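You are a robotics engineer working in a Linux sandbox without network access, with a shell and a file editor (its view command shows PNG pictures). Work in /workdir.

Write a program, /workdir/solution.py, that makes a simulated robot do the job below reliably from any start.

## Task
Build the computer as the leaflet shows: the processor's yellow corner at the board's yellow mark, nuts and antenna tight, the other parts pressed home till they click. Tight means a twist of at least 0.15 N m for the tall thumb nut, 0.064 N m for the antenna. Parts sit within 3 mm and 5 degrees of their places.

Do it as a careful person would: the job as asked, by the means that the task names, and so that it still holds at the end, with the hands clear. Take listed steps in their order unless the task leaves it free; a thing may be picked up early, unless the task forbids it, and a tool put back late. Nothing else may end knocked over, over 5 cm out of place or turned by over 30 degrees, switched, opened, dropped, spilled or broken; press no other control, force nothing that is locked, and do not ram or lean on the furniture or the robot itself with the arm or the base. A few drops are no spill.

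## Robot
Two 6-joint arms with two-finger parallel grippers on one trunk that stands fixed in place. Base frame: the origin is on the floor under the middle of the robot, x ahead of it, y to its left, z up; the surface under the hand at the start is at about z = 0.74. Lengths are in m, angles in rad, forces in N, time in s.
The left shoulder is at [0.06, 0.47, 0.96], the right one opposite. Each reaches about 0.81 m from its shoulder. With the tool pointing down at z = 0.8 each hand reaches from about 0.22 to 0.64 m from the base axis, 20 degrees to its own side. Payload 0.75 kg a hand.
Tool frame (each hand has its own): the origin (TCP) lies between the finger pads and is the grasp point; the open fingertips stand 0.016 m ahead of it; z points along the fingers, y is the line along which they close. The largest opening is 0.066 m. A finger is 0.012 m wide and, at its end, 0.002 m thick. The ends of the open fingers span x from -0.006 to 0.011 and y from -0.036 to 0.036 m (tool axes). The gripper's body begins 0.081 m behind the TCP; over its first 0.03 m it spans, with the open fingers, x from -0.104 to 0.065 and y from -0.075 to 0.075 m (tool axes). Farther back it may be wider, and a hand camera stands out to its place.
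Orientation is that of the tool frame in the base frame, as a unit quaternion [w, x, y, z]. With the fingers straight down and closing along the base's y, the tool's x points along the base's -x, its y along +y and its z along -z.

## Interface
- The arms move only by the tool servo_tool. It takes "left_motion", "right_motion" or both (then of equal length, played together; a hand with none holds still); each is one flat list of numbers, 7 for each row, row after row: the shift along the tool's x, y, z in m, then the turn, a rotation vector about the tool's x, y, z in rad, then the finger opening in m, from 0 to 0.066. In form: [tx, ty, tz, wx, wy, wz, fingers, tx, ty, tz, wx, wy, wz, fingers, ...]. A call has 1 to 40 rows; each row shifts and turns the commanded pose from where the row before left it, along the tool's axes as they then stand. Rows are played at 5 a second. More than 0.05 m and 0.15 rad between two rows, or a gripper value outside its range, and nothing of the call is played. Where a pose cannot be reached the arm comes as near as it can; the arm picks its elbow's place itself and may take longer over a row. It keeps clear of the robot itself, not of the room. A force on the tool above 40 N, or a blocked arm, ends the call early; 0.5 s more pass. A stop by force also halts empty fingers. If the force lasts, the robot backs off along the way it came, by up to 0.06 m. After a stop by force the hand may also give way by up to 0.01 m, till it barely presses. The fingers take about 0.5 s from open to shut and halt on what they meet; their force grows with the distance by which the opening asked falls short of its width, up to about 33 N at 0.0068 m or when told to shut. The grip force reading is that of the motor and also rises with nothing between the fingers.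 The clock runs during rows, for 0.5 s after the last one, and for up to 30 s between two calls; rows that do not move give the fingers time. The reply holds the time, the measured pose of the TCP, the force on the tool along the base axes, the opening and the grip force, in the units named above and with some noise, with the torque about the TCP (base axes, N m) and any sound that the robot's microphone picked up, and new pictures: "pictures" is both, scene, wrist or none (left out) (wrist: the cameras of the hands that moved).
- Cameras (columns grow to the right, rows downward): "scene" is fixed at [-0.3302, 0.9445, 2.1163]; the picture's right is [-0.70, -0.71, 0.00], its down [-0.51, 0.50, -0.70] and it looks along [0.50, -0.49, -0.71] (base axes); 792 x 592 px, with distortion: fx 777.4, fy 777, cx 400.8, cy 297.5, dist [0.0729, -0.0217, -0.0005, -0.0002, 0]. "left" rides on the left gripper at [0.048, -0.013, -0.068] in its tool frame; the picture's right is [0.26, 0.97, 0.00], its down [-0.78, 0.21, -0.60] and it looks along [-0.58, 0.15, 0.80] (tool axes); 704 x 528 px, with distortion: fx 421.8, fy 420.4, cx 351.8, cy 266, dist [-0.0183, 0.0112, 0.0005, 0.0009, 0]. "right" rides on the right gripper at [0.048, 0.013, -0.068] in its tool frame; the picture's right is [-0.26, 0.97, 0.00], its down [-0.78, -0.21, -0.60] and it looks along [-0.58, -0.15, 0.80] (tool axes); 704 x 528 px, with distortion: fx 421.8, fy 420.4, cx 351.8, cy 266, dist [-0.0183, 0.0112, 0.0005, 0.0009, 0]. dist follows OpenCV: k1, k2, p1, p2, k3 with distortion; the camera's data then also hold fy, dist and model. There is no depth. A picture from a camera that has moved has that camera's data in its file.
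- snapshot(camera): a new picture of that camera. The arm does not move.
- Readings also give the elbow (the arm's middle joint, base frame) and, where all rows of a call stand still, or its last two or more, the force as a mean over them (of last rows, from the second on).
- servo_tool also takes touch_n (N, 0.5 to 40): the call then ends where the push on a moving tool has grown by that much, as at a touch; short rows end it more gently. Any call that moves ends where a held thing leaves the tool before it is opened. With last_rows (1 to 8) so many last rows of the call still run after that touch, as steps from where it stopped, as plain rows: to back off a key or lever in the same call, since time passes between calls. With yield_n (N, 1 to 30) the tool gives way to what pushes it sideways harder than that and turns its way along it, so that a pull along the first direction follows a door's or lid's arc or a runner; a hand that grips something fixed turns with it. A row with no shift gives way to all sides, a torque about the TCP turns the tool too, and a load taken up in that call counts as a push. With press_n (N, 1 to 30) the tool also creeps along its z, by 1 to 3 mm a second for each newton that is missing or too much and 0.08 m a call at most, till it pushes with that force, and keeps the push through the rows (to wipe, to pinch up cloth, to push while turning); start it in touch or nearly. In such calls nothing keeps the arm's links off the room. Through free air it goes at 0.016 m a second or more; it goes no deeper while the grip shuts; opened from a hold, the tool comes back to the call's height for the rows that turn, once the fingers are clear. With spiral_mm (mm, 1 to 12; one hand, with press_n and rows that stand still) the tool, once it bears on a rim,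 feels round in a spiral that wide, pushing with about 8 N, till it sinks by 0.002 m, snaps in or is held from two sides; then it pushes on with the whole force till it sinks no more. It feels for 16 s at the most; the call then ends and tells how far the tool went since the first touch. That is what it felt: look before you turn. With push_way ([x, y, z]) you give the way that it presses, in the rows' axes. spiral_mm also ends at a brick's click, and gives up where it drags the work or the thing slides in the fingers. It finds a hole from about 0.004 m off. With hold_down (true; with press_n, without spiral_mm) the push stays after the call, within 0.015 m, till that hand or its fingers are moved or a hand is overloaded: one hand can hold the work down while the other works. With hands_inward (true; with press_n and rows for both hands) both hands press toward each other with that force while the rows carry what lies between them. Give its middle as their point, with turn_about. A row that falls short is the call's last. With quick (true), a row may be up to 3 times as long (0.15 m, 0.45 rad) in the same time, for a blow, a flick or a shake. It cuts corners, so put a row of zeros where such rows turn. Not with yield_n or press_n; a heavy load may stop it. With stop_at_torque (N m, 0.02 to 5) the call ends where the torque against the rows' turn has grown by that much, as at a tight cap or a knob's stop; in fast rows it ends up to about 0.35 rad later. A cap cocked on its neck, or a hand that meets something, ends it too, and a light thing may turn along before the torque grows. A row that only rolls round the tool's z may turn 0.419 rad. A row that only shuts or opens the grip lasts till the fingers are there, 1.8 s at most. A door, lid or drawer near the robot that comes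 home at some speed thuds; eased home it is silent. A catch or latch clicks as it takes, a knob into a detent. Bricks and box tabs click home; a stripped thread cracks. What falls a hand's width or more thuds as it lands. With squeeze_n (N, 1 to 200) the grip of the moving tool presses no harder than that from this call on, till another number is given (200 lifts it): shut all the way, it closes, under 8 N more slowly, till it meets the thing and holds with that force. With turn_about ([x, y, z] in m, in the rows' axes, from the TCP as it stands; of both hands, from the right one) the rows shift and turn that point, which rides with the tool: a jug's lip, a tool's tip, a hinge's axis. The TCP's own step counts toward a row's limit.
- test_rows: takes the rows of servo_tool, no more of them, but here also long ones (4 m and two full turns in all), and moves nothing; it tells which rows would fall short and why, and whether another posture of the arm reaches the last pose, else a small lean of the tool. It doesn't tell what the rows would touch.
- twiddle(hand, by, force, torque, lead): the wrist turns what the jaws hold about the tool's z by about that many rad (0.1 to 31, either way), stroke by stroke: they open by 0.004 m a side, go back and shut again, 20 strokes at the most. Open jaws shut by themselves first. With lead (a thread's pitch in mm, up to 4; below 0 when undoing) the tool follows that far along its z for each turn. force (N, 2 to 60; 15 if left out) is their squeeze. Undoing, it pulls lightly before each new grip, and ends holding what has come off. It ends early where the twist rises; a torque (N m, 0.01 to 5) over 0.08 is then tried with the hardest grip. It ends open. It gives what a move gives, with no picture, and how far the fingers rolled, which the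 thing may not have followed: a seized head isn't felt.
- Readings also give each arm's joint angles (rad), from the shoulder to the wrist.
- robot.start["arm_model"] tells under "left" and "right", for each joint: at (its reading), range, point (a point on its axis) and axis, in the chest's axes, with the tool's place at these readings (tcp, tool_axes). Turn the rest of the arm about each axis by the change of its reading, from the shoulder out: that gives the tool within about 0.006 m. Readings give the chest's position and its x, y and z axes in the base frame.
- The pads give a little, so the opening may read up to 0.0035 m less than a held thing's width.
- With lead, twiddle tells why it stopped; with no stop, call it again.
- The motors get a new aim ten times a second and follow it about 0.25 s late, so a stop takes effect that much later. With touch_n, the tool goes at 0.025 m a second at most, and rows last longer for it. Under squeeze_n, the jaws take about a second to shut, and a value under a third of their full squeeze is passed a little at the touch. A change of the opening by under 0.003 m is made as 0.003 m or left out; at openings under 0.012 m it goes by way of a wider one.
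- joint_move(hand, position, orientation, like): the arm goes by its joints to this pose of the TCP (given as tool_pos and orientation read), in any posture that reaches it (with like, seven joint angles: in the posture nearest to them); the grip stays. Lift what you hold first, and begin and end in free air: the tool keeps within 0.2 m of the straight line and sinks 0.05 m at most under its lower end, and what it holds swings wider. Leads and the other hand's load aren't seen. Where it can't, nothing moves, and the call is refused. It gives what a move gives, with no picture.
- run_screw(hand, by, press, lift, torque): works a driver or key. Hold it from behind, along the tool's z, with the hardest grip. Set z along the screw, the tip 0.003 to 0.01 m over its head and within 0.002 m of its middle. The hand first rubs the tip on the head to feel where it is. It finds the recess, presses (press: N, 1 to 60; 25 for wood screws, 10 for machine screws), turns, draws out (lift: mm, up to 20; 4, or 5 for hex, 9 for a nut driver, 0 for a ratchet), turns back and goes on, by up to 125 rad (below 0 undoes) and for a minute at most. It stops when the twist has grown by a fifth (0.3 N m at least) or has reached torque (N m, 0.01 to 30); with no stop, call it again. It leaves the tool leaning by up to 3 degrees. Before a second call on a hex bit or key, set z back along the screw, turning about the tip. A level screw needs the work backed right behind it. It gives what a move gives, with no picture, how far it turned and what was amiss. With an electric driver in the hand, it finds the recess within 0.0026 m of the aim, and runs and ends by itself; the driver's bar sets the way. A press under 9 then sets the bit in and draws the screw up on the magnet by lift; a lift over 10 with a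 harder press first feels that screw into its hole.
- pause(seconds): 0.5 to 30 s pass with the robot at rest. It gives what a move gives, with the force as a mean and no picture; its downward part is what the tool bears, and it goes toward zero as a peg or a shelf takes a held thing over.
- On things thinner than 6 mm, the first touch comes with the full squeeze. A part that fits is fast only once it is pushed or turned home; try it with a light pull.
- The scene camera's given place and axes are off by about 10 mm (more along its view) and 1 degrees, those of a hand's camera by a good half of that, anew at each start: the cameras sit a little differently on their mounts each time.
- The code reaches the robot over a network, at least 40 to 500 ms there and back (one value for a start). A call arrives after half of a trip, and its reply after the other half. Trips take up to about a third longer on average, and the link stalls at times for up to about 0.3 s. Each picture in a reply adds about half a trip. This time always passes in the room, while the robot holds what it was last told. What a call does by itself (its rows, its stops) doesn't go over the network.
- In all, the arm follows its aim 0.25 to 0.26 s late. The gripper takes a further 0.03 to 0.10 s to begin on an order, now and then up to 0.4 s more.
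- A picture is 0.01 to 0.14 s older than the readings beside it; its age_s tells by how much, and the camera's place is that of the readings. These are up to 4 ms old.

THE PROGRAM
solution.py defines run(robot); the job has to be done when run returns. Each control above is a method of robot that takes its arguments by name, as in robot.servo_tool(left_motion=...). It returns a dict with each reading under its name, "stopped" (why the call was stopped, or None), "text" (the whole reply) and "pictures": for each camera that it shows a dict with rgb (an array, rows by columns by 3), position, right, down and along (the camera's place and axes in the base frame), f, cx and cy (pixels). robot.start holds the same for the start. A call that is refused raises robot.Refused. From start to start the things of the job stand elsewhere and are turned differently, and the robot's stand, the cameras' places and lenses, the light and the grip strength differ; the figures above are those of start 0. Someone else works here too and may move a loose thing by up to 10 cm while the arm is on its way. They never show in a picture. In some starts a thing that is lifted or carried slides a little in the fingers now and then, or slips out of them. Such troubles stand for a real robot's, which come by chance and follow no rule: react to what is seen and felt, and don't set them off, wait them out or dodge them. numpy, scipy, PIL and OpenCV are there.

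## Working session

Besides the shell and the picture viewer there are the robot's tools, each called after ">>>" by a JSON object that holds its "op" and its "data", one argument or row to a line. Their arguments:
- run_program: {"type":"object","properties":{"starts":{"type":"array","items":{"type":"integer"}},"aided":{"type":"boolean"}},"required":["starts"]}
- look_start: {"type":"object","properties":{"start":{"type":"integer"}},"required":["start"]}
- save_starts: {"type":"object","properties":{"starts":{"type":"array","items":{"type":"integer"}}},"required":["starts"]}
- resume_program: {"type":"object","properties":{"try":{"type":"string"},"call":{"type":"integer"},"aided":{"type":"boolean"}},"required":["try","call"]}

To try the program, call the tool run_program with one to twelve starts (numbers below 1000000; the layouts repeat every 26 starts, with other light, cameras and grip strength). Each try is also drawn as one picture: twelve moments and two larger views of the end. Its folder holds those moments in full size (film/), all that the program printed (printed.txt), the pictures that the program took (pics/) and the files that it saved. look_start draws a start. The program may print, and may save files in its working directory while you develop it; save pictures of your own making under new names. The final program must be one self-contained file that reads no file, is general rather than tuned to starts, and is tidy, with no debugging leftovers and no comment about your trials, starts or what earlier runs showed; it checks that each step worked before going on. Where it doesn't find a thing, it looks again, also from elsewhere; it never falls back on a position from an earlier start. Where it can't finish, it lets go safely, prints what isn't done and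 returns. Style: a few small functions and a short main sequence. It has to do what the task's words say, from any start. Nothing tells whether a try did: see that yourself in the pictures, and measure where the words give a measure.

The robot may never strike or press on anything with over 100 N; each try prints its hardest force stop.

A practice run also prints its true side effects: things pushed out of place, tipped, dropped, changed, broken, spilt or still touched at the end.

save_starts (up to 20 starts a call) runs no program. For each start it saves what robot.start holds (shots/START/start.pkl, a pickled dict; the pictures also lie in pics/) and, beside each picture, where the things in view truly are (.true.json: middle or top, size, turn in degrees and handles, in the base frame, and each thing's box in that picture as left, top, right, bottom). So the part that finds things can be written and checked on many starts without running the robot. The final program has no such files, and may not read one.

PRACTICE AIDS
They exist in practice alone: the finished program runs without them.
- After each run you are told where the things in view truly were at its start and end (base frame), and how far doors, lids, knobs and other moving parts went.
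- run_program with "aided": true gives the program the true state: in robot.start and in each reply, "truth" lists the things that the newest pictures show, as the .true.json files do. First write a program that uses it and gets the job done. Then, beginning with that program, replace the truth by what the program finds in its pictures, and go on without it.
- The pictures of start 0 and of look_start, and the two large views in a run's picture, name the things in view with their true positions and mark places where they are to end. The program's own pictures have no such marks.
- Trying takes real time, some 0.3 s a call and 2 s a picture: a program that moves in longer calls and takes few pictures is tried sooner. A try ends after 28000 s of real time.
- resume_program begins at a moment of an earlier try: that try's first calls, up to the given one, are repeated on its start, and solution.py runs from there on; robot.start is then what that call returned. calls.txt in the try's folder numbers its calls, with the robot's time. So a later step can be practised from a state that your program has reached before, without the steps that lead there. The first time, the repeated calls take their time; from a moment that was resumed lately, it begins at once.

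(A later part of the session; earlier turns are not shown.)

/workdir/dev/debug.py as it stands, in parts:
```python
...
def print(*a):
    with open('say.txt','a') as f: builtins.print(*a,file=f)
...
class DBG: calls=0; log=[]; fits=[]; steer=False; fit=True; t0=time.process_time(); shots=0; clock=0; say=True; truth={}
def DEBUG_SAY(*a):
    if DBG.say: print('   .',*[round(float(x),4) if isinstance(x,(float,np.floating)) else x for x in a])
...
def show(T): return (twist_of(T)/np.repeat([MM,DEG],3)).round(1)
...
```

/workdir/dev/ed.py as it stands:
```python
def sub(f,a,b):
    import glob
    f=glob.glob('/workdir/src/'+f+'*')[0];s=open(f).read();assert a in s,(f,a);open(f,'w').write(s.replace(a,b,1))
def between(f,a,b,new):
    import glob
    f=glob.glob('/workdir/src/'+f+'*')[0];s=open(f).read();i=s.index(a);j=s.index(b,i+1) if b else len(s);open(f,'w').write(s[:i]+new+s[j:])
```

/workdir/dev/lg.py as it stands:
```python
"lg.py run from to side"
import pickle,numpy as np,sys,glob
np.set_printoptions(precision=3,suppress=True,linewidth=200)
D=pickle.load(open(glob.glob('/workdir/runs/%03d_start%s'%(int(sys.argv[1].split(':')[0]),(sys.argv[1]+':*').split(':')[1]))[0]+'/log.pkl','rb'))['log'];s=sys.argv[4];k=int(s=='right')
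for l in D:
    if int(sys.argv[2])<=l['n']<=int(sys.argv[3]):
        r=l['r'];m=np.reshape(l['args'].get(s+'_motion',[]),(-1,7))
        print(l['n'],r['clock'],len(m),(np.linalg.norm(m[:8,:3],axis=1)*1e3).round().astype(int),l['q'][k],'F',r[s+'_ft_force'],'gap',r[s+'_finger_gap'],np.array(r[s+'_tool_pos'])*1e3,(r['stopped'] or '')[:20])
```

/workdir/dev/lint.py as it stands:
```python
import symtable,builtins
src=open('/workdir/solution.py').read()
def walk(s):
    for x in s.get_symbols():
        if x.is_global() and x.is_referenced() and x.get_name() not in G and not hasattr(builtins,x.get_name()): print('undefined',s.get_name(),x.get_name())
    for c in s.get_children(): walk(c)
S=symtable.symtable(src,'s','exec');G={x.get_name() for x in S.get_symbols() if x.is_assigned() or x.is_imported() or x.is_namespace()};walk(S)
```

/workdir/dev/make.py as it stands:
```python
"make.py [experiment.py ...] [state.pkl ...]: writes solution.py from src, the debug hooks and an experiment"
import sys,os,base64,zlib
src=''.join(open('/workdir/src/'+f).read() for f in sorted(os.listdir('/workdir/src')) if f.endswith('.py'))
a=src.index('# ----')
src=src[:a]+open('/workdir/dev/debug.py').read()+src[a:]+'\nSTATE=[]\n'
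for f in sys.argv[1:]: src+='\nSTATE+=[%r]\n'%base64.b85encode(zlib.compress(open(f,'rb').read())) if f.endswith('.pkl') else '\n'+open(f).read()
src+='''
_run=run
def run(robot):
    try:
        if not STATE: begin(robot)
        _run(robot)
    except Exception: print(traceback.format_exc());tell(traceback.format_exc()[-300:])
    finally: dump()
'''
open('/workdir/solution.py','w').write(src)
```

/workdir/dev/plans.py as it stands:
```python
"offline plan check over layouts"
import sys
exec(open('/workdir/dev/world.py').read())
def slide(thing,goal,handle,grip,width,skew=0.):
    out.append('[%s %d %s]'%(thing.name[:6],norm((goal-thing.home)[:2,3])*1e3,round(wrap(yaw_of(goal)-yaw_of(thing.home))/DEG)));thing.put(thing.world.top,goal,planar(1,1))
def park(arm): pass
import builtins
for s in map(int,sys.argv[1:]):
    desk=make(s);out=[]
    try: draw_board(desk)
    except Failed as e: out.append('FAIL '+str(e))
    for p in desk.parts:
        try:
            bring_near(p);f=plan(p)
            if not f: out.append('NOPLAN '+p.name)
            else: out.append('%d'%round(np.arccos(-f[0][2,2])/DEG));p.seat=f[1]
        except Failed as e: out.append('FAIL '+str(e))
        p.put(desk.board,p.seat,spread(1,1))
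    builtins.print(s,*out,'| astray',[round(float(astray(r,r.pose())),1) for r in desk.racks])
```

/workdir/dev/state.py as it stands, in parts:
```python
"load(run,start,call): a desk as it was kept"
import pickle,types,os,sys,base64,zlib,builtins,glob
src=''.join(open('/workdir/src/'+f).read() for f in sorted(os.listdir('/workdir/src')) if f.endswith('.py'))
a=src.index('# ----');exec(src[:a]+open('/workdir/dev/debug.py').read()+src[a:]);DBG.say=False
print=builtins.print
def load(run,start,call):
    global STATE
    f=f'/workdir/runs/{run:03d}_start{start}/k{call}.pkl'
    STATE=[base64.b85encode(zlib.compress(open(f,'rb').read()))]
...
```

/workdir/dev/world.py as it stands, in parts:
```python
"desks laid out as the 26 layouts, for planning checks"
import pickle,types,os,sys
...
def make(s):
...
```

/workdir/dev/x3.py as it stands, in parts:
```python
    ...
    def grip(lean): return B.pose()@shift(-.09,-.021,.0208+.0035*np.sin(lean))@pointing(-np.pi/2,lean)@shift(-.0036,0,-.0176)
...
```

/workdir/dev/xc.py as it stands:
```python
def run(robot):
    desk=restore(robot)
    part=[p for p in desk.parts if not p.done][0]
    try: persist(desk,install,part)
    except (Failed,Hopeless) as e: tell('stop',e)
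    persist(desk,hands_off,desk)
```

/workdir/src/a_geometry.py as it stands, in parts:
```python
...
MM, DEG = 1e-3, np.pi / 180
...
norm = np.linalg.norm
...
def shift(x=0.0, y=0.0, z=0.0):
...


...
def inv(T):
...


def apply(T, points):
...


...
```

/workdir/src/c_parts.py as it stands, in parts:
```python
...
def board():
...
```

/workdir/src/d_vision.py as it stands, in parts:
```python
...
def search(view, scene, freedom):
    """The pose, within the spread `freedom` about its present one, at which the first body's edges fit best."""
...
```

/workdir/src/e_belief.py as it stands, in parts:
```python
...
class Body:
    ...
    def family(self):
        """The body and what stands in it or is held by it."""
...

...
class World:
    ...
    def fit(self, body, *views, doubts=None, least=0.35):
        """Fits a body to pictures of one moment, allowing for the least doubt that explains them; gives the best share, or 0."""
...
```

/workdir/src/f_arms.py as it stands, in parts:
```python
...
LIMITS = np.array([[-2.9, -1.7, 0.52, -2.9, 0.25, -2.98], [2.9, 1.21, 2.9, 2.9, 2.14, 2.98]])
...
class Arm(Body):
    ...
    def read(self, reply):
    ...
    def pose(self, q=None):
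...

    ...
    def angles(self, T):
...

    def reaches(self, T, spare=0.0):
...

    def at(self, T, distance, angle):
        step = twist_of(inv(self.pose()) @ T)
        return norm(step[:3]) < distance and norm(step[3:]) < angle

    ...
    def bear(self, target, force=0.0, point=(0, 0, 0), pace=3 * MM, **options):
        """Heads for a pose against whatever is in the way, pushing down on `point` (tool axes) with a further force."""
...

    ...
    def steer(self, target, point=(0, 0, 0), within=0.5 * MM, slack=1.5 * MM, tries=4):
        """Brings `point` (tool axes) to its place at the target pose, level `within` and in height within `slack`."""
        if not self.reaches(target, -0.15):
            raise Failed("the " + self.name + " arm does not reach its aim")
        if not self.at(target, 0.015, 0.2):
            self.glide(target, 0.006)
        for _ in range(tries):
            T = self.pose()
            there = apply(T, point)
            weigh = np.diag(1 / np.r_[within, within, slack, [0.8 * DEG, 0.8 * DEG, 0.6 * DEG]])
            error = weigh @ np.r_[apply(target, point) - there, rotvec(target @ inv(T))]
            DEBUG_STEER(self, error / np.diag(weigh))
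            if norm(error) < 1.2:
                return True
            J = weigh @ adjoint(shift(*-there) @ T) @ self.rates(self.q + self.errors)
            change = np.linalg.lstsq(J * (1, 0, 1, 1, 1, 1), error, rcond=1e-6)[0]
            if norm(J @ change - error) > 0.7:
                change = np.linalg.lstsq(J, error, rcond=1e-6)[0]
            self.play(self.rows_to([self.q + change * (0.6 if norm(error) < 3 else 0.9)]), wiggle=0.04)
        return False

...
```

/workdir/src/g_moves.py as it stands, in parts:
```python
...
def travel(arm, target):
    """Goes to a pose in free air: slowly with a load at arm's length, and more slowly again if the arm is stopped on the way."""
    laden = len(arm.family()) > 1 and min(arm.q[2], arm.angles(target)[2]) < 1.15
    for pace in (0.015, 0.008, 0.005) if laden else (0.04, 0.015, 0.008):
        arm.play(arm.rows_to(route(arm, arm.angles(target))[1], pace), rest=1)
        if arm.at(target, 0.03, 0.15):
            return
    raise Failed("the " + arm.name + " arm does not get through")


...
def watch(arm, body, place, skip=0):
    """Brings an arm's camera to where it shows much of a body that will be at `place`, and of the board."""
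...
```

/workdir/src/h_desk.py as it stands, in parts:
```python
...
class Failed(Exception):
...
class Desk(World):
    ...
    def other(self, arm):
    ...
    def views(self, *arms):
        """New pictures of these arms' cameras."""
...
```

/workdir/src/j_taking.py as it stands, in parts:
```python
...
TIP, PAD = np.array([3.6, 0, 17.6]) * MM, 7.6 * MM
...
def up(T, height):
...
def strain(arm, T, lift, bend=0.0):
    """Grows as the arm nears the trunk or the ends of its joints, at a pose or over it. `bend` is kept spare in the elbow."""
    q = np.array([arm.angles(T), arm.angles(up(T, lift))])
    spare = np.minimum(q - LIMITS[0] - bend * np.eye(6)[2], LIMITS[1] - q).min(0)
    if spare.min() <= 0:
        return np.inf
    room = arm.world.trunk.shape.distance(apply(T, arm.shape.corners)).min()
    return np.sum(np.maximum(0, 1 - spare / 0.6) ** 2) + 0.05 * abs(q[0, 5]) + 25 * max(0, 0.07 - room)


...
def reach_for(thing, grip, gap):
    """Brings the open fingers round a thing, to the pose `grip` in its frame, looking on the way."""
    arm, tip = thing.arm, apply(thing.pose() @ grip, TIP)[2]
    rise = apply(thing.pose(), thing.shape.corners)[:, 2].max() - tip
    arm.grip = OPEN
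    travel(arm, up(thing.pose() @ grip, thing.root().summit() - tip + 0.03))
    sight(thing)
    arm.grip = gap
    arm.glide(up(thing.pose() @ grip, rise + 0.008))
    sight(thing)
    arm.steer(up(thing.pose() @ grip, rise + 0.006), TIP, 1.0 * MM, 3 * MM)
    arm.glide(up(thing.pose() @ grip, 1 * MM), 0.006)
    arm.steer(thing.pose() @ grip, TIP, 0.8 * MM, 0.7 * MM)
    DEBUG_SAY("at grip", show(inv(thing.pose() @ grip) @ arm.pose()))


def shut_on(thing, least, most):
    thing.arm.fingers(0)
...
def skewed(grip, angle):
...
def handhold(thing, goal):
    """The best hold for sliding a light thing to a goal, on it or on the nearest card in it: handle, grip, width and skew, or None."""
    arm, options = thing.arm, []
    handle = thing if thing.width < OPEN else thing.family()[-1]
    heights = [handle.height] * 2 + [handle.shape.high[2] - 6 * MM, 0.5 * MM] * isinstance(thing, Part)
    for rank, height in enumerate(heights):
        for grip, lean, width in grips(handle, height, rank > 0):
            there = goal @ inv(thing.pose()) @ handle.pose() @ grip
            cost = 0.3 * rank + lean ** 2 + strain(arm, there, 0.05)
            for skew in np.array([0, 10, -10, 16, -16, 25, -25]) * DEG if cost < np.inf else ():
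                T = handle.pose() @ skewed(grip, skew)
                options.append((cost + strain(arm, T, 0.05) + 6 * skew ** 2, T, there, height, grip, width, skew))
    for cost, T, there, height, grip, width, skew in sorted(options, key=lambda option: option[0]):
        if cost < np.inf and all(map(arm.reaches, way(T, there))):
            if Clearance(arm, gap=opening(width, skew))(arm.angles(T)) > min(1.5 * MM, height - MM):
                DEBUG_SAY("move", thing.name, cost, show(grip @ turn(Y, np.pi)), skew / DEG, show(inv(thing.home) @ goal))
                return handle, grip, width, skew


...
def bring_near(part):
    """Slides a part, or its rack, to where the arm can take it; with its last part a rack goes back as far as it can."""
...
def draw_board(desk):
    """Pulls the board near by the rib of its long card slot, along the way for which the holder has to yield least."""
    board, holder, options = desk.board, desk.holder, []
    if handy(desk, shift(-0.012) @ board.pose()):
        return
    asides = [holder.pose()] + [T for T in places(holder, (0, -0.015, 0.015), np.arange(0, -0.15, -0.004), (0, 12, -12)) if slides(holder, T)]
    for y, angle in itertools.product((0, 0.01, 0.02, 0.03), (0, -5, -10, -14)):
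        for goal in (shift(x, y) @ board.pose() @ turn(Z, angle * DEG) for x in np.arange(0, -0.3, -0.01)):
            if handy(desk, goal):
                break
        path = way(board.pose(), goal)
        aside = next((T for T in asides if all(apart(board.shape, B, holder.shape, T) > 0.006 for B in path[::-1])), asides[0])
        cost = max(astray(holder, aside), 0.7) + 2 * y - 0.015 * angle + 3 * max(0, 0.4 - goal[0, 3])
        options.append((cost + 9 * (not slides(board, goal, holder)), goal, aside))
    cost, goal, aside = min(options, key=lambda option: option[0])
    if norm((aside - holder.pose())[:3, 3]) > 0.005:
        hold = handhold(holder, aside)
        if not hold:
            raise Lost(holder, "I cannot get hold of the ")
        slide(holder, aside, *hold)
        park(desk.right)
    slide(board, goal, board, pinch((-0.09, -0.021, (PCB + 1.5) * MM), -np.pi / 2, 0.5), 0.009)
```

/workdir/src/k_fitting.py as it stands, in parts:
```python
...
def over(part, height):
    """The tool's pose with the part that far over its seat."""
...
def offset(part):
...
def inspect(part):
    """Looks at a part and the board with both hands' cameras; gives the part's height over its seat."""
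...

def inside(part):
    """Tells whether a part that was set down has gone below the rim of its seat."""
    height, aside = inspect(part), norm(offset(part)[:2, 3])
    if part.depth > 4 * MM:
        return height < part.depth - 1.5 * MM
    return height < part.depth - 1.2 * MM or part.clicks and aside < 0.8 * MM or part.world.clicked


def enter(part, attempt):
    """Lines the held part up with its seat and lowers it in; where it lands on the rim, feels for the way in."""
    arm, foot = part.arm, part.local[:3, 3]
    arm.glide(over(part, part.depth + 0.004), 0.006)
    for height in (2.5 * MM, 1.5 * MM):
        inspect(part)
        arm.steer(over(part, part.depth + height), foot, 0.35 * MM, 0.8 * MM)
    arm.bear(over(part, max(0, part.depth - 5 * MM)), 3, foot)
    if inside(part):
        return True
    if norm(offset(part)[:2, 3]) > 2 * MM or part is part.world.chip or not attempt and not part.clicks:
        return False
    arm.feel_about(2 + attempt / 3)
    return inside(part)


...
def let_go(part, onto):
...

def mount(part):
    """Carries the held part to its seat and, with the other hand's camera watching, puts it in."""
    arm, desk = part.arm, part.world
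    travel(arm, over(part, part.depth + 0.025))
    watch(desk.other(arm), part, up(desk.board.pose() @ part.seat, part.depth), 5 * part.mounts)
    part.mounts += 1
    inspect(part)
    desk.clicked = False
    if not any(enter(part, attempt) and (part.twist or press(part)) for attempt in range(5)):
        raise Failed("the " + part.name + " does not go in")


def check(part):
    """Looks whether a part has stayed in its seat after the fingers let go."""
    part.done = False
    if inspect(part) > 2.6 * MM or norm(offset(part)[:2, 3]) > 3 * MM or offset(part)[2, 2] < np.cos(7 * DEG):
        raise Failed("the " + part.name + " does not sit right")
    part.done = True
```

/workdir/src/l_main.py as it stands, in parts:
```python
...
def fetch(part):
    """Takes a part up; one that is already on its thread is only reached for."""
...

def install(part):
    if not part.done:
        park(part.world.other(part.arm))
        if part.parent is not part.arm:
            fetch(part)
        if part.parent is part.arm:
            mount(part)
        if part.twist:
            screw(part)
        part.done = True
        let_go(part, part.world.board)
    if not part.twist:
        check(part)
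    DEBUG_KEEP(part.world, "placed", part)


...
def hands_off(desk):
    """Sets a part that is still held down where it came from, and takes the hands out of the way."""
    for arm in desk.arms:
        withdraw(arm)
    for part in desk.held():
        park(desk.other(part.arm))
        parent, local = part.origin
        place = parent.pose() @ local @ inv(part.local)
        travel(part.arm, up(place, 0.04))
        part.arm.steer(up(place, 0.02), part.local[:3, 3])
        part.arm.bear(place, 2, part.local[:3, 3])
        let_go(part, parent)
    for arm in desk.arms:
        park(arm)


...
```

View /workdir/dev/s.png

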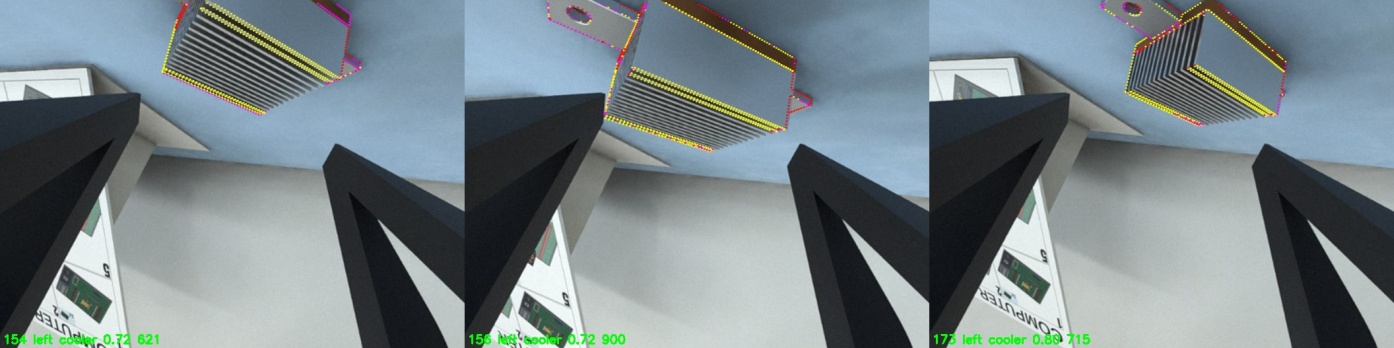

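```bash
cd /workdir && python3 - <<'E'
import glob,re,numpy as np
R=[]
for f in glob.glob('/workdir/runs/04[3-6]_start*/say.txt')+glob.glob('/workdir/runs/035_start*/say.txt'):
    part=''
    for l in open(f):
        if '=====' in l: part=l.split('===== ')[1].strip()
        if 'at grip' in l:
            v=np.array(re.search(r'\[(.*)\]',l)[1].split(),float);R.append((round(np.linalg.norm(v[:3]),1),round(np.linalg.norm(v[3:]),1),v[:3],part,f[14:25]))
R.sort(key=lambda r:-r[0]);print(len(R))
for r in R[:22]: print(r)
print(max(r[1] for r in R[3:]))
E
```

```text
654
(np.float64(61.2), np.float64(4.8), array([-52.4,  -6.1, -31.1]), 'cooler', '046_start55')
(np.float64(13.7), np.float64(1.3), array([-11.5,   2.5,  -7.1]), 'cooler', '046_start55')
(np.float64(5.4), np.float64(1.1), array([5.1, 0.5, 1.7]), 'processor', '043_start82')
(np.float64(5.2), np.float64(0.4), array([4.7, 0.2, 2.1]), 'cooler', '035_start35')
(np.float64(4.4), np.float64(0.6), array([2.7, 0.7, 3.4]), '', '035_start46')
(np.float64(3.8), np.float64(0.2), array([3.1, 1.1, 2. ]), 'fan', '035_start75')
(np.float64(3.4), np.float64(0.3), array([-1.4, -2.3,  2.1]), 'sound card', '046_start61')
(np.float64(3.0), np.float64(0.8), array([ 2.6, -0.4,  1.4]), 'drive', '043_start88')
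(np.float64(3.0), np.float64(0.4), array([2.7, 0.3, 1.2]), 'antenna', '046_start51')
(np.float64(2.9), np.float64(0.5), array([-2.9, -0.4,  0.3]), 'thumb nut', '046_start58')
(np.float64(2.9), np.float64(0.6), array([ 2.6, -0.9,  0.8]), 'cooler', '046_start61')
(np.float64(2.9), np.float64(0.5), array([ 2.3, -1.2,  1.2]), 'drive', '043_start80')
(np.float64(2.9), np.float64(0.9), array([2.2, 0.4, 1.8]), 'white memory stick', '043_start99')
(np.float64(2.9), np.float64(0.1), array([-1.7, -0.8,  2.2]), 'graphics card', '046_start51')
(np.float64(2.8), np.float64(0.2), array([ 1.6, -0.2,  2.3]), 'cooler', '035_start40')
(np.float64(2.8), np.float64(0.5), array([-0.3,  1.3,  2.5]), 'sound card', '035_start31')
(np.float64(2.7), np.float64(0.2), array([-2.5, -0.6, -0.9]), 'processor', '046_start53')
(np.float64(2.7), np.float64(0.3), array([1.2, 0.6, 2.4]), 'cooler', '043_start82')
(np.float64(2.7), np.float64(0.6), array([ 2.5, -0.7,  0.6]), 'graphics card', '035_start75')
(np.float64(2.7), np.float64(0.4), array([1.5, 1.2, 1.9]), '', '035_start34')
(np.float64(2.7), np.float64(0.4), array([2.6, 0.5, 0.5]), 'fan', '035_start67')
(np.float64(2.6), np.float64(0.2), array([2.1, 0.2, 1.5]), 'antenna', '046_start58')
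0.9
```

```bash
cd /workdir && python3 - <<'E'
exec(open('/workdir/dev/state.py').read())
desk=load(46,57,928);p=desk.parts[15];arm=p.arm
for h in (0,0.011,0.032): 
    T=over(p,h);print(h,arm.angles(T),T[:3,3],show(inv(T)@arm.pose(np.clip(arm.angles(T),*LIMITS))))
print(arm.q,LIMITS)
desk=load(46,57,900);p=desk.parts[15];arm=p.arm
for h in (0,0.011,0.032): 
    T=over(p,h);print(h,arm.angles(T),T[:3,3])
E
python3 dev/lg.py 046:57 928 940 right | cut -c1-200
```

```text
0 [ 1.283  1.221  0.357 -0.085  1.643 -0.285] [0.247 0.088 0.81 ] [29.  10.2 40.1 -2.8  8.2 -0.1]
0.011 [ 1.283  1.227  0.308 -0.085  1.686 -0.285] [0.247 0.088 0.821] [36.1 12.8 49.6 -3.6 10.6 -0.1]
0.032 [ 1.283  1.243  0.207 -0.085  1.771 -0.286] [0.247 0.088 0.842] [50.2 17.7 66.5 -5.2 15.2 -0.1]
[ 1.261  0.977  0.797 -0.026  1.322 -0.318] [[-2.9  -1.7   0.52 -2.9   0.25 -2.98]
 [ 2.9   1.21  2.9   2.9   2.14  2.98]]
0 [ 1.259  0.873  1.055 -0.014  1.047 -0.33 ] [0.247 0.086 0.809]
0.011 [ 1.259  0.857  1.047 -0.015  1.071 -0.328] [0.247 0.086 0.82 ]
0.032 [ 1.26   0.83   1.027 -0.016  1.118 -0.325] [0.247 0.086 0.841]
928 1762.4 1 [0] [ 1.261  0.977  0.797 -0.026  1.322 -0.318] F [3.1, 7.6, -6.2] gap 0.007 [243.2  85.4 818.5] 
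929 1764.8 0 [] [ 1.261  0.976  0.796 -0.026  1.321 -0.318] F [3.6, 7.9, -5.3] gap 0.007 [243.3  86.  819.6] 
930 1766.0 0 [] [ 1.261  0.975  0.796 -0.026  1.323 -0.318] F [3.3, 8.4, -5.5] gap 0.007 [243.1  85.8 820.2] 
931 1768.3 0 [] [ 1.261  0.974  0.796 -0.026  1.324 -0.318] F [3.1, 8.0, -5.6] gap 0.007 [243.   86.1 821. ] 
932 1769.7 4 [0 0 0 0] [ 1.261  0.973  0.795 -0.026  1.324 -0.318] F [2.8, 9.1, -5.6] gap 0.007 [243.   86.3 821.5] 
933 1771.7 7 [8 8 8 8 8 8 8] [ 1.262  0.908  0.762 -0.024  1.43  -0.314] F [-0.9, -1.4, -7.9] gap 0.007 [240.8  80.9 868.5] 
934 1774.6 0 [] [ 1.261  0.906  0.759 -0.024  1.433 -0.314] F [1.0, 4.0, -6.5] gap 0.007 [241.1  81.3 870.8] 
935 1775.8 0 [] [ 1.262  0.905  0.758 -0.024  1.432 -0.314] F [0.6, 4.8, -5.8] gap 0.007 [241.   81.8 871.4] 
936 1778.5 10 [14 14 14 14 13 13 13 13] [ 1.281  1.17   0.527 -0.08   1.76  -0.279] F [-6.3, -24.1, 5.1] gap 0.007 [228.   38.4 795.5] 
937 1784.0 24 [8 8 8 8 8 8 8 8] [ 1.285  1.198  0.51  -0.091  1.812 -0.288] F [-3.0, -11.4, 20.3] gap 0.0072 [224.5  28.5 788.2] 
938 1792.5 39 [5 5 5 5 5 5 5 5] [ 1.283  1.195  0.51  -0.08   1.792 -0.288] F [-7.7, -24.0, 21.0] gap 0.0072 [225.1  32.5 788.2] 
939 1793.9 0 [] [ 1.283  1.195  0.51  -0.08   1.792 -0.288] F [-6.7, -20.0, 21.2] gap 0.0072 [225.1  32.7 788.2] 
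940 1795.1 0 [] [ 1.283  1.196  0.508 -0.08   1.792 -0.288] F [-5.2, -17.6, 20.9] gap 0.0072 [225.2  32.9 788.2] 
```

```bash
cd /workdir && python3 - <<'E'
exec(open('/workdir/dev/ed.py').read())
sub('f','''    def at(self, T, distance, angle):''','''    def must_reach(self, T):
        if not self.reaches(T, -0.06):
            raise Failed("the " + self.name + " arm does not reach its aim")

    def at(self, T, distance, angle):''')
sub('f','''        if not self.reaches(target, -0.15):
            raise Failed("the " + self.name + " arm does not reach its aim")
''','''        self.must_reach(target)
''')
sub('g','''    laden = len(arm.family()) > 1 and''','''    arm.must_reach(target)
    laden = len(arm.family()) > 1 and''')
sub('j','''    if spare.min() <= 0:
        return np.inf''','''    if spare.min() <= 0.02:
        return np.inf''')
sub('j','''np.sum(np.maximum(0, 1 - spare / 0.6) ** 2) + 0.05''','''np.sum(np.maximum(0, 1 - spare / 0.6) ** 2 + 0.03 / spare) + 0.05''')
sub('j','''    DEBUG_SAY("at grip", show(inv(thing.pose() @ grip) @ arm.pose()))
''','''    DEBUG_SAY("at grip", show(inv(thing.pose() @ grip) @ arm.pose()))
    if not arm.at(thing.pose() @ grip, 4.5 * MM, 0.1):
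        raise Failed("the fingers do not get round the " + thing.name)
''')
between('k','def inside(part):','def enter(','''def askew(part):
    return norm(offset(part)[:2, 3]) > 3 * MM or offset(part)[2, 2] < np.cos(7 * DEG)


def inside(part):
    """Tells whether a part that was set down has gone below the rim of its seat."""
    height, aside = inspect(part), norm(offset(part)[:2, 3])
    if part.depth > 4 * MM:
        return height < part.depth - 1.5 * MM and not askew(part)
    return height < part.depth - 1.2 * MM and not askew(part) or part.clicks and aside < 0.8 * MM or part.world.clicked


''')
sub('k','''    if inspect(part) > 2.6 * MM or norm(offset(part)[:2, 3]) > 3 * MM or offset(part)[2, 2] < np.cos(7 * DEG):''','''    if inspect(part) > 2.6 * MM or askew(part):''')
sub('k','''    arm, desk = part.arm, part.world
    travel(arm, over(part, part.depth + 0.025))
    watch(desk.other(arm), part, up(desk.board.pose() @ part.seat, part.depth), 5 * part.mounts)
    part.mounts += 1
''','''    arm, desk = part.arm, part.world
    part.mounts += 1
    travel(arm, over(part, part.depth + 0.025))
    watch(desk.other(arm), part, up(desk.board.pose() @ part.seat, part.depth), 5 * (part.mounts - 1))
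''')
sub('k','''def mount(part):''','''def put_back(part):
    """Sets a held part down where it came from."""
    arm, desk, (parent, local) = part.arm, part.world, part.origin
    travel(arm, up(parent.pose() @ local @ inv(part.local), 0.04))
    if parent is not desk.top:
        desk.fit(parent, *desk.views(arm))
    place = parent.pose() @ local @ inv(part.local)
    arm.steer(up(place, 0.025), part.local[:3, 3])
    arm.bear(place, 2, part.local[:3, 3])
    let_go(part, parent)


def mount(part):''')
sub('l','''        if part.parent is not part.arm:
            fetch(part)''','''        if part.parent is part.arm and part.mounts == 2:
            put_back(part)
        if part.parent is not part.arm:
            fetch(part)''')
sub('l','''def install(part):
''','''def install(part):
    """Takes a part to its seat and fastens it; if it has twice failed to go in, it is put back and gripped anew."""
''')
between('l','''        parent, local = part.origin
''','''    for arm in desk.arms:
        park(arm)


def build''','''        put_back(part)
''')
E
sed -n '/^def hands_off/,/^def build/p' src/l_main.py; python3 dev/lint.py; (python3 dev/plans.py 0 1 2 3 4 5 6 7 8 9 10 11 12 > /tmp/p1.txt & python3 dev/plans.py 13 14 15 16 17 18 19 20 21 22 23 24 25 > /tmp/p2.txt; wait); cat /tmp/p1.txt /tmp/p2.txt
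```

```text
def hands_off(desk):
    """Sets a part that is still held down where it came from, and takes the hands out of the way."""
    for arm in desk.arms:
        withdraw(arm)
    for part in desk.held():
        park(desk.other(part.arm))
        put_back(part)
    for arm in desk.arms:
        park(arm)


def build(desk):
0 [board 180 0] 35 45 15 0 15 15 0 20 0 25 15 0 10 0 [card r 40 -24] 45 25 | astray [0.0, 0.0, 0.0, 0.0, 1.0]
1 [board 140 0] 25 20 10 5 15 5 0 5 0 30 25 5 10 0 [card r 20 -18] 50 35 | astray [0.0, 0.0, 0.0, 0.0, 0.7]
2 [holder 27 0] [board 171 0] 20 35 15 10 45 15 0 15 0 30 20 5 10 0 [card r 40 -18] 45 35 | astray [0.0, 0.0, 0.0, 0.6, 0.9]
3 [holder 27 12] [board 170 0] 15 [cooler 40 24] 40 15 5 25 20 5 25 5 5 5 0 5 5 [card r 40 -24] 35 20 | astray [0.0, 0.0, 0.0, 0.6, 1.0]
4 [board 130 0] 40 25 15 5 15 10 0 20 0 20 15 5 0 0 [card r 20 -6] 40 25 | astray [0.0, 0.0, 0.0, 0.0, 0.4]
5 [board 180 0] 20 20 10 0 25 15 0 20 0 5 0 5 10 5 [card r 40 -36] 35 [card r 20 0] 10 | astray [0.0, 0.0, 0.0, 0.0, 0.4]
6 [board 180 0] 25 15 15 0 10 20 5 25 5 5 5 5 10 5 [card r 20 -18] 35 15 | astray [0.0, 0.0, 0.0, 0.0, 0.7]
7 [board 130 0] 35 30 15 0 35 10 0 20 0 20 15 0 0 0 [card r 60 -36] 35 [card r 20 -18] 25 | astray [0.0, 0.0, 0.0, 0.0, 0.7]
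8 [holder 16 0] [board 140 0] 40 25 5 5 15 15 10 15 10 30 20 10 5 0 [card r 50 -42] 45 [card r 36 -18] 35 | astray [0.0, 0.0, 0.0, 0.4, 0.8]
9 [board 180 0] 40 60 15 0 20 15 5 20 5 25 15 5 10 0 [card r 40 -30] 45 [card r 20 -12] 30 | astray [0.0, 0.0, 0.0, 0.0, 0.5]
10 [holder 36 0] [board 171 0] 25 10 10 0 15 5 5 0 5 30 20 5 5 0 [card r 20 -18] 45 35 | astray [0.0, 0.0, 0.0, 0.8, 0.7]
11 [holder 16 0] [board 180 0] 15 15 15 0 25 20 0 20 0 5 5 5 10 5 [card r 40 -18] 35 15 | astray [0.0, 0.0, 0.0, 0.4, 0.9]
12 [board 130 0] 15 [cooler 40 -18] 40 15 5 25 15 5 20 5 20 15 0 5 0 [card r 20 -12] 45 25 | astray [0.0, 0.0, 0.0, 0.0, 0.5]
13 [holder 31 -12] [board 202 0] 30 35 15 10 40 15 0 20 0 15 10 0 0 5 [card r 40 -24] 40 25 | astray [0.0, 0.0, 0.0, 0.7, 1.0]
14 [holder 50 -12] [board 152 -10] 15 35 10 0 15 10 0 15 0 10 5 0 5 10 [card r 59 -36] 30 [card r 20 -12] 25 | astray [0.0, 0.0, 0.0, 1.1, 0.5]
15 [board 229 0] 25 25 15 5 45 15 5 25 5 15 15 5 10 5 [card r 29 -54] 60 [card r 36 -24] 30 | astray [0.0, 0.0, 0.0, 0.0, 1.0]
16 [board 140 0] 50 25 0 5 25 5 0 5 0 35 25 5 10 0 [card r 20 -18] 45 35 | astray [0.0, 0.0, 0.0, 0.0, 0.7]
17 [holder 23 12] [board 120 0] 10 55 15 10 20 20 10 25 5 25 20 10 15 0 [card r 20 -18] 45 30 | astray [0.0, 0.0, 0.0, 0.6, 0.7]
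18 [holder 12 0] [board 180 0] 25 30 15 10 35 15 0 15 0 20 15 5 5 0 [card r 36 -24] 50 30 | astray [0.0, 0.0, 0.0, 0.3, 1.0]
19 [board 130 0] 10 20 10 0 15 10 5 10 5 35 25 5 15 0 [card r 40 -18] 45 35 | astray [0.0, 0.0, 0.0, 0.0, 0.9]
20 [holder 44 -12] [board 120 0] 20 [cooler 40 0] 35 15 10 40 15 0 20 0 20 15 5 5 0 [card r 20 -18] 45 30 | astray [0.0, 0.0, 0.0, 1.0, 0.7]
21 [board 130 0] 25 25 10 0 20 15 0 20 0 20 15 0 5 0 [card r 36 -30] 45 [card r 20 0] 30 | astray [0.0, 0.0, 0.0, 0.0, 0.4]
22 [holder 16 0] [board 140 0] 30 20 10 5 45 10 5 15 5 35 25 5 10 0 [card r 20 -12] 50 35 | astray [0.0, 0.0, 0.0, 0.4, 0.5]
23 [holder 27 12] [board 202 -5] 20 20 20 5 40 15 0 20 0 15 10 0 0 10 [card r 59 -36] 55 [card r 40 -18] 30 | astray [0.0, 0.0, 0.0, 0.6, 0.9]
24 [holder 21 0] [board 130 0] 20 [cooler 40 -18] 40 10 5 30 5 0 10 0 35 25 15 15 5 [card r 20 -12] 45 35 | astray [0.0, 0.0, 0.0, 0.5, 0.5]
25 [holder 20 12] [board 140 0] 40 30 10 5 25 5 0 5 0 30 20 10 10 0 [card r 40 -36] 45 [card r 20 -12] 35 | astray [0.0, 0.0, 0.0, 0.5, 0.5]
```

```bash
cd /workdir && python3 dev/make.py dev/xc.py runs/046_start55/k150.pkl runs/046_start57/k900.pkl && cp src/j_taking.py /tmp/j.bak && sed -i 's/cost = max(astray(holder, aside), 0.7) + 2 \* y/cost = max(3 * astray(holder, aside) - 2, astray(holder, aside), 0.7) + 2 * y/' src/j_taking.py && python3 dev/plans.py 14 20; cp /tmp/j.bak src/j_taking.py
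```

```text
14 [holder 50 -12] [board 152 -10] 15 35 10 0 15 10 0 15 0 10 5 0 5 10 [card r 59 -36] 30 [card r 20 -12] 25 | astray [0.0, 0.0, 0.0, 1.1, 0.5]
20 [holder 44 -12] [board 120 0] 20 [cooler 40 0] 35 15 10 40 15 0 20 0 20 15 5 5 0 [card r 20 -18] 45 30 | astray [0.0, 0.0, 0.0, 1.0, 0.7]
```

>>> {"op": "resume_program", "data": {
  "try": "046_start55",
  "call": 150,
  "aided": true
}}

```text
start 55: the program ran to its end; ended at 527 s after 72 calls; force stops 0; side effects: none; picture: runs/048_start55/film.png
truly, at the start (base frame, m): processor middle [0.555, 0.218, 0.759], turned -108.0 degrees; cooler middle [0.77, 0.279, 0.754], turned -56.0 degrees; tall thumb nut middle [0.589, 0.304, 0.76], turned -99.0 degrees; tall thumb nut middle [0.542, 0.294, 0.76], turned -79.0 degrees; cooler fan middle [0.704, 0.435, 0.748], turned -96.0 degrees; red memory stick middle [0.408, 0.284, 0.763], turned -80.0 degrees; white memory stick middle [0.401, 0.322, 0.763], turned -80.0 degrees; white memory stick middle [0.415, 0.247, 0.763], turned -80.0 degrees; red memory stick middle [0.421, 0.209, 0.763], turned -80.0 degrees; graphics card middle [0.658, -0.27, 0.782], turned -77.0 degrees; sound card middle [0.61, -0.281, 0.773], turned -77.0 degrees; teal drive middle [0.497, -0.225, 0.794], turned -96.0 degrees; teal drive middle [0.492, -0.272, 0.794], turned -96.0 degrees; purple heat sink middle [0.511, -0.366, 0.748], turned -80.0 degrees; yellow flash stick middle [0.315, -0.142, 0.77], turned -65.0 degrees; antenna middle [0.34, -0.196, 0.801], turned -65.0 degrees
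truly, at the end (base frame, m): processor middle [0.404, 0.052, 0.766], turned -90.0 degrees; cooler middle [0.81, 0.276, 0.754], turned -68.0 degrees; tall thumb nut middle [0.589, 0.304, 0.76], turned -99.0 degrees; tall thumb nut middle [0.542, 0.294, 0.76], turned -79.0 degrees; cooler fan middle [0.704, 0.435, 0.748], turned -96.0 degrees; red memory stick middle [0.408, 0.284, 0.763], turned -80.0 degrees; white memory stick middle [0.401, 0.322, 0.763], turned -80.0 degrees; white memory stick middle [0.415, 0.247, 0.763], turned -80.0 degrees; red memory stick middle [0.421, 0.209, 0.763], turned -80.0 degrees; graphics card middle [0.658, -0.27, 0.782], turned -77.0 degrees; sound card middle [0.61, -0.281, 0.773], turned -77.0 degrees; teal drive middle [0.497, -0.225, 0.794], turned -96.0 degrees; teal drive middle [0.492, -0.272, 0.794], turned -96.0 degrees; purple heat sink middle [0.511, -0.366, 0.748], turned -80.0 degrees; yellow flash stick middle [0.309, -0.169, 0.77], turned -52.0 degrees; antenna middle [0.346, -0.216, 0.801], turned -52.0 degrees
165 mishap the fingers have missed the cooler
174 mishap I have lost the cooler
184 mishap I cannot reach the cooler
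194 mishap I cannot reach the cooler
204 mishap I cannot reach the cooler
214 mishap I cannot reach the cooler
stop I cannot reach the cooler
calls 222 pictures 12 clock 526.6 cpu 187
```

```bash
cd /workdir && head -40 runs/048_start55/say.txt | cut -c1-170; python3 dev/lg.py 048:55 152 170 left | cut -c1-200; ls runs/048_start55/film runs/048_start55/pics | head -40
```

```text
   . right travel [ 0.3  -0.46  1.02] spare 0.007 1
   . move cooler 5.8635 [  0.   35.4  37.2 -50.5 -50.5 -79.3] 16.0 [-32.7  23.1   0.   -0.    0.   24. ]
   . left travel [0.748 0.307 0.808] spare 0.0058 2
   . fit 154 left cooler 0.87 487 u 1.8 [-0.9 -1.3  0.5 -0.1 -0.1 -0.7]
   . fit 156 left cooler 0.4 759 u 1.3 [ 0.3  0.1  0.3 -0.  -0.  -0. ]
   . fit 156 left cooler 0.4 759 u 1.2 [ 0.3  0.1  0.3 -0.  -0.  -0. ]
   . at grip [-1.9  0.4  0.   0.  -0.3 -0. ]
shut # 165 p [748.  305.4 778. ] lag [ 1.  5. -2. -6. -1. 13.] F [-7.   0.6  3.9] gap 0.0
165 mishap the fingers have missed the cooler
== kept 165 mishap  t 291.8
   . move cooler 5.8989 [  0.   35.4  37.2 -50.5 -50.5 -79.3] 16.0 [-32.7  23.1   0.   -0.    0.   24. ]
   . left travel [0.748 0.307 0.808] spare 0.0071 1
   . fit 172 left cooler 0.22 311 u 0.8 [-0.1  0.3 -0.5  0.   0.   0. ]
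   . fit 172 left cooler 0.85 385 u 4.9 [ 32.8 -25.   -0.6   0.    0.  -12.5]
   . fit 174 left cooler 0.0 0 u 0.0 [0. 0. 0. 0. 0. 0.]
   . fit 174 left cooler 0.0 0 u 0.0 [0. 0. 0. 0. 0. 0.]
174 mishap I have lost the cooler
== kept 174 mishap  t 306.2
   . left travel [0.688 0.266 0.994] spare 0.007 1
   . fit 182 left board 0.0 0 u 0.0 [0. 0. 0. 0. 0. 0.]
   . fit 182 left processor stand 0.39 28 u 1.1 [-1.6  0.  -0.4  0.   0.2 -0. ]
   . fit 182 left memory rack 0.0 0 u 0.0 [0. 0. 0. 0. 0. 0.]
   . fit 182 left drive rack 0.0 0 u 0.0 [0. 0. 0. 0. 0. 0.]
   . fit 182 left holder 0.0 0 u 0.0 [0. 0. 0. 0. 0. 0.]
   . fit 182 left card rack 0.0 0 u 0.0 [0. 0. 0. 0. 0. 0.]
   . fit 182 left thumb nut 0.0 0 u 0.0 [0. 0. 0. 0. 0. 0.]
   . fit 182 left thumb nut 1.0 9 u 0.9 [ 1.4  0.3  0.1 -0.  -0.1  0.1]
   . fit 182 left fan 0.85 91 u 1.1 [ 1.5  0.2  0.4 -0.  -0.1 -0. ]
   . fit 182 left heat sink 0.0 0 u 0.0 [0. 0. 0. 0. 0. 0.]
   . fit 182 left cooler 0.25 448 u 2.0 [-10.3 -10.7   0.1   0.    0.    6.1]
   . recognise cooler True table 0.2493 0.7523 [0.808 0.268] 165
   . fit 182 left cooler 0.22 430 u 1.3 [10.  -0.3 -0.  -0.   0.  -2.8]
   . recognise cooler True table 0.2211 0.6795 [0.816 0.284] 75
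   . fit 182 left cooler 0.22 446 u 1.6 [-3.7 12.2 -0.2 -0.  -0.  -3.1]
   . recognise cooler True table 0.2182 0.6751 [0.808 0.3  ] 165
   . fit 182 left cooler 0.21 462 u 3.8 [ -7.8 -22.4   0.1  -0.    0.  -19.1]
   . recognise cooler True table 0.2056 0.6493 [0.784 0.276] 75
   . left travel [0.621 0.332 1.   ] spare 0.007 1
   . fit 184 left board 0.0 0 u 0.0 [0. 0. 0. 0. 0. 0.]
   . fit 184 left processor stand 0.0 0 u 0.0 [0. 0. 0. 0. 0. 0.]
152 269.9 0 [] [-0.947  0.75   1.301  0.173  0.954 -1.126] F [0.3, -1.3, -5.2] gap 0.0447 [399.6  46.3 804.4] 
153 276.6 23 [30 30 14 14 15 16 17 19] [-0.101  1.073  1.051 -1.627  0.538  1.813] F [-15.0, 2.8, 7.1] gap 0.0657 [742.4 298.2 808.2] 
154 277.5 1 [0] [-0.101  1.073  1.051 -1.627  0.537  1.813] F [-13.9, 1.4, 6.4] gap 0.0657 [742.6 298.2 808.4] 
155 278.9 3 [8 8 8] [-0.099  1.139  0.997 -1.63   0.534  1.852] F [-14.7, 1.7, 6.6] gap 0.0657 [745.6 299.7 783.7] 
156 279.8 1 [0] [-0.099  1.14   0.996 -1.63   0.534  1.854] F [-11.3, 2.3, 5.8] gap 0.0657 [745.8 300.  783.7] 
157 281.5 3 [3 0 0] [-0.097  1.14   0.996 -1.651  0.529  1.883] F [1.5, 0.5, 2.8] gap 0.0657 [747.7 302.1 784.8] 
158 282.7 3 [4 0 0] [-0.097  1.146  0.998 -1.642  0.535  1.866] F [-5.2, 0.2, 3.7] gap 0.0657 [745.2 301.3 779.9] 
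159 283.7 1 [3] [-0.096  1.153  0.998 -1.662  0.538  1.885] F [-10.9, 0.6, 6.8] gap 0.0657 [744.8 301.5 776.5] 
160 285.0 3 [3 0 0] [-0.096  1.156  1.002 -1.667  0.532  1.894] F [1.1, 1.0, 1.5] gap 0.0657 [744.2 302.9 773. ] 
161 286.3 3 [3 0 0] [-0.096  1.157  1.001 -1.663  0.532  1.888] F [-5.4, 0.9, 3.0] gap 0.0657 [743.9 302.8 772.3] 
162 287.8 3 [3 0 0] [-0.096  1.157  1.    -1.66   0.538  1.897] F [-8.1, 1.4, 4.6] gap 0.0657 [743.5 301.7 772.9] 
163 289.1 3 [2 0 0] [-0.096  1.157  0.991 -1.663  0.539  1.887] F [-2.2, 1.2, 2.4] gap 0.0657 [745.7 301.3 776.5] 
164 290.7 3 [0 0 0] [-0.098  1.157  0.992 -1.656  0.539  1.874] F [-8.1, 1.6, 3.7] gap 0.0 [744.9 300.  776. ] 
165 291.8 2 [0 0] [-0.098  1.157  0.991 -1.656  0.539  1.874] F [-7.0, 0.6, 3.9] gap 0.0 [745. 300. 776.] 
166 293.2 4 [1 0 0 0] [-0.098  1.157  0.991 -1.651  0.539  1.864] F [-0.1, 0.6, 2.1] gap 0.0 [744.7 300.  775.5] 
167 295.7 9 [8 8 8 8 8 8 8 8] [-0.098  1.052  1.028 -1.524  0.538  1.71 ] F [18.1, -0.3, -8.9] gap 0.0 [745.9 299.9 822.5] 
168 297.2 0 [] [-0.098  1.051  1.032 -1.524  0.538  1.71 ] F [16.0, -1.5, -7.6] gap 0.0 [745.4 299.9 822.6] 
169 298.4 0 [] [-0.098  1.049  1.034 -1.524  0.538  1.71 ] F [15.0, -2.2, -8.6] gap 0.0 [745.2 300.1 823.1] 
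170 299.3 0 [] [-0.097  1.048  1.034 -1.524  0.539  1.71 ] F [15.2, -1.5, -8.0] gap 0.0 [745.2 300.1 823.3] 
runs/048_start55/film:
00_263s.png
01_277s.png
02_293s.png
03_309s.png
04_328s.png
05_360s.png
06_360s.png
07_380s.png
08_412s.png
09_464s.png
10_516s.png
11_527s.png

runs/048_start55/pics:
183_left.json
183_left.png
183_right.json
183_right.png
187_left.json
187_left.png
190_left.json
190_left.png
207_left.json
207_left.png
209_left.json
209_left.png
218_left.json
218_left.png
221_left.json
221_left.png
230_left.json
230_left.png
233_left.json
233_left.png
242_left.json
242_left.png
244_left.json
244_left.png
253_left.json
```

```bash
cd /workdir && python3 - <<'E'
exec(open('/workdir/dev/ed.py').read())
sub('j','''                T = handle.pose() @ skewed(grip, skew)
                options.append((cost + strain(arm, T, 0.05) + 6 * skew ** 2, T, there, height, grip, width, skew))''','''                deeper = shift(*np.cross(grip[:3, 1], Z) * abs(skew) * width / 2) @ grip
                T = handle.pose() @ skewed(deeper, skew)
                options.append((cost + strain(arm, T, 0.05) + 6 * skew ** 2, T, there, height, deeper, width, skew))''')
E
python3 - <<'E'
exec(open('/workdir/dev/state.py').read())
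desk=load(46,55,150);t=desk.parts[1];arm=t.arm;DBG.say=True
def slide(thing,goal,handle,grip,width,skew=0): print(arm.angles(handle.pose()@skewed(grip,skew)),width,skew/DEG,apply(grip,TIP))
bring_near(t)
E
rm -f say.txt; python3 dev/make.py dev/xc.py runs/046_start55/k150.pkl runs/046_start57/k900.pkl
```

```text
   . move cooler 6.2462 [  0.   27.6  37.2 -50.5 -50.5 -79.3] 16.0 [-32.7  23.1   0.   -0.    0.   24. ]
[-0.109  1.172  0.963 -1.643  0.514  1.852] 0.05600000000000001 16.0 [0.    0.013 0.027]
```

>>> {"op": "resume_program", "data": {
  "try": "046_start55",
  "call": 150,
  "aided": true
}}

```text
start 55: the program ran to its end; ended at 379 s after 61 calls; force stops 0; side effects: none; picture: runs/049_start55/film.png
truly, at the start (base frame, m): processor middle [0.555, 0.218, 0.759], turned -108.0 degrees; cooler middle [0.77, 0.279, 0.754], turned -56.0 degrees; tall thumb nut middle [0.589, 0.304, 0.76], turned -99.0 degrees; tall thumb nut middle [0.542, 0.294, 0.76], turned -79.0 degrees; cooler fan middle [0.704, 0.435, 0.748], turned -96.0 degrees; red memory stick middle [0.408, 0.284, 0.763], turned -80.0 degrees; white memory stick middle [0.401, 0.322, 0.763], turned -80.0 degrees; white memory stick middle [0.415, 0.247, 0.763], turned -80.0 degrees; red memory stick middle [0.421, 0.209, 0.763], turned -80.0 degrees; graphics card middle [0.658, -0.27, 0.782], turned -77.0 degrees; sound card middle [0.61, -0.281, 0.773], turned -77.0 degrees; teal drive middle [0.497, -0.225, 0.794], turned -96.0 degrees; teal drive middle [0.492, -0.272, 0.794], turned -96.0 degrees; purple heat sink middle [0.511, -0.366, 0.748], turned -80.0 degrees; yellow flash stick middle [0.315, -0.142, 0.77], turned -65.0 degrees; antenna middle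 [0.34, -0.196, 0.801], turned -65.0 degrees
truly, at the end (base frame, m): cooler middle [0.404, 0.053, 0.783], turned -90.0 degrees; tall thumb nut middle [0.589, 0.304, 0.76], turned -99.0 degrees; tall thumb nut middle [0.542, 0.294, 0.76], turned -79.0 degrees; cooler fan middle [0.704, 0.435, 0.748], turned -96.0 degrees; red memory stick middle [0.408, 0.284, 0.763], turned -80.0 degrees; white memory stick middle [0.401, 0.322, 0.763], turned -80.0 degrees; white memory stick middle [0.415, 0.247, 0.763], turned -80.0 degrees; red memory stick middle [0.421, 0.209, 0.763], turned -80.0 degrees; graphics card middle [0.658, -0.27, 0.782], turned -77.0 degrees; sound card middle [0.61, -0.281, 0.773], turned -77.0 degrees; teal drive middle [0.497, -0.225, 0.794], turned -96.0 degrees; teal drive middle [0.492, -0.272, 0.794], turned -96.0 degrees; purple heat sink middle [0.511, -0.366, 0.748], turned -80.0 degrees; yellow flash stick middle [0.309, -0.169, 0.77], turned -52.0 degrees; antenna middle [0.346, -0.216, 0.801], turned -52.0 degrees; memory holder middle [0.411, 0.266, 0.75], turned -80.0 degrees
calls 211 pictures 17 clock 378.9 cpu 8
```

```bash
cd /workdir && grep -v " fit " runs/049_start55/say.txt | cut -c1-170 | head -40
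```

```text
   . right travel [ 0.3  -0.46  1.02] spare 0.007 1
   . move cooler 6.2462 [  0.   27.6  37.2 -50.5 -50.5 -79.3] 16.0 [-32.7  23.1   0.   -0.    0.   24. ]
   . left travel [0.752 0.301 0.808] spare 0.0059 2
   . at grip [-0.4 -0.   0.2  0.2  0.1  0.3]
shut # 161 p [753.2 300.5 776.8] lag [ 0.  2.  2. 10. -1. -5.] F [-8.   1.2  6. ] gap 55.5
haul # 162 p [740.5 302.3 777.2] lag [ -4. -29.   7.   4.  -1.  -3.] F [16.1 -1.6 -8.8] gap 55.5
haul # 163 p [725.9 301.2 777.2] lag [ -6. -32.  13.  -1.  -4.   2.] F [15.5 -1.8 -8.9] gap 55.5
haul # 164 p [709.6 299.7 777.2] lag [ -4. -29.   6.  14.  -3.  -9.] F [13.4 -2.1 -8.4] gap 55.5
   . slid cooler [  3.4 -11.5  -0.4   0.   -0.    2.2] from home [-24.9  14.   -0.3   0.   -0.   26.2]
   . plan [  0.    9.9  32.5 -35.2 -35.2 -84.9] 0.0 [-0.22  1.1   0.92 -0.52  0.4   0.61] [-0.67  0.66  1.73 -1.26  0.61  1.86]
   . left travel [0.737 0.288 0.813] spare 0.006 2
   . at grip [-0.2 -0.   0.3 -0.2 -0.   0. ]
shut # 177 p [736.4 287.2 772.1] lag [  0.   3.   5.  -3. -11.   3.] F [-16.7   2.2   4.7] gap 55.5
haul # 178 p [733.6 288.  772.7] lag [  0. -44.   7.  -8.  -6.   5.] F [ 5.3 -0.2 -7.3] gap 55.5
haul # 179 p [735.7 287.1 781.1] lag [ -0. -48.   4.   2.  -2.   0.] F [ 22.4  -4.3 -10.7] gap 55.5
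haul # 180 p [735.1 287.3 793.1] lag [ -1. -52.   5.  -1.  -8.  -2.] F [ 8.2 -1.8 -9. ] gap 55.5
haul # 181 p [738.  287.1 811.9] lag [ -1. -49.   9.  -3.  -6.   0.] F [21.7 -4.3 -9.4] gap 55.5
== kept 181 picked cooler t 317.5
   . left travel [0.405 0.062 0.84 ] spare 0.0061 2
   . watch 62
   . right travel [ 0.377 -0.022  0.878] spare 0.007 1
   . right travel [ 0.377 -0.022  0.878] spare 0.007 1
  > 184 [ 2.7  1.1 38.5  0.2 -0.7  0.1] [ 3.3  3.7 38.3  1.4 -0.4  0.3] 0.82 F [ 1.1 -0.3  2. ] true z 66 [-0.2  1.3 -0.2] 1
  > 186 [-1.   1.1 18.5  0.5  0.1 -0.1] [-1.6  1.3 16.1  0.5  0.4  0. ] 0.88 F [-0.6  0.3  1.6] true z 45 [-0.1  1.  -0.3] 0
  > 191 [-0.6 -0.5 16.3  0.1 -0.2 -0. ] [-0.7 -0.6 16.5  0.1 -0.2 -0. ] 0.85 F [-3.6  3.2  1. ] true z 45 [-0.2  0.3  0. ] 1
  > 195 [-0.8  1.7  5.4  0.4  0.2  0.1] [-0.8  1.6  5.3  0.4  0.2  0.1] 0.84 F [-3.8  2.   2.8] true z 34 [-0.1  1.5 -0.1] 1
press 5 # 196 p [403.9  61.9 799.4] lag [ 1. 20. -1.  9.  1. 10.] F [-7.1  5.8 11. ] gap 55.5
  > 197 [-0.7  0.9 -0.   0.3  0.1  0.1] [-0.8  1.1 -0.1  0.6  0.1  0.1] 0.82 F [-6.8  6.3 10.7] true z 29 [-0.1  1.  -0.5] 0
  > 201 [-0.9  0.6  0.   0.5  0.2  0.3] [-0.7  0.5  0.1  0.3  0.   0.1] 0.85 F [ 6.6 -5.5 -7.4] true z 29 [-0.1  0.7 -0.4] 0
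== kept 201 placed cooler t 357.3
   . left travel [0.3  0.46 1.02] spare 0.007 1
   . right travel [ 0.3  -0.46  1.02] spare 0.007 1
calls 211 pictures 17 clock 378.9 cpu 8
```

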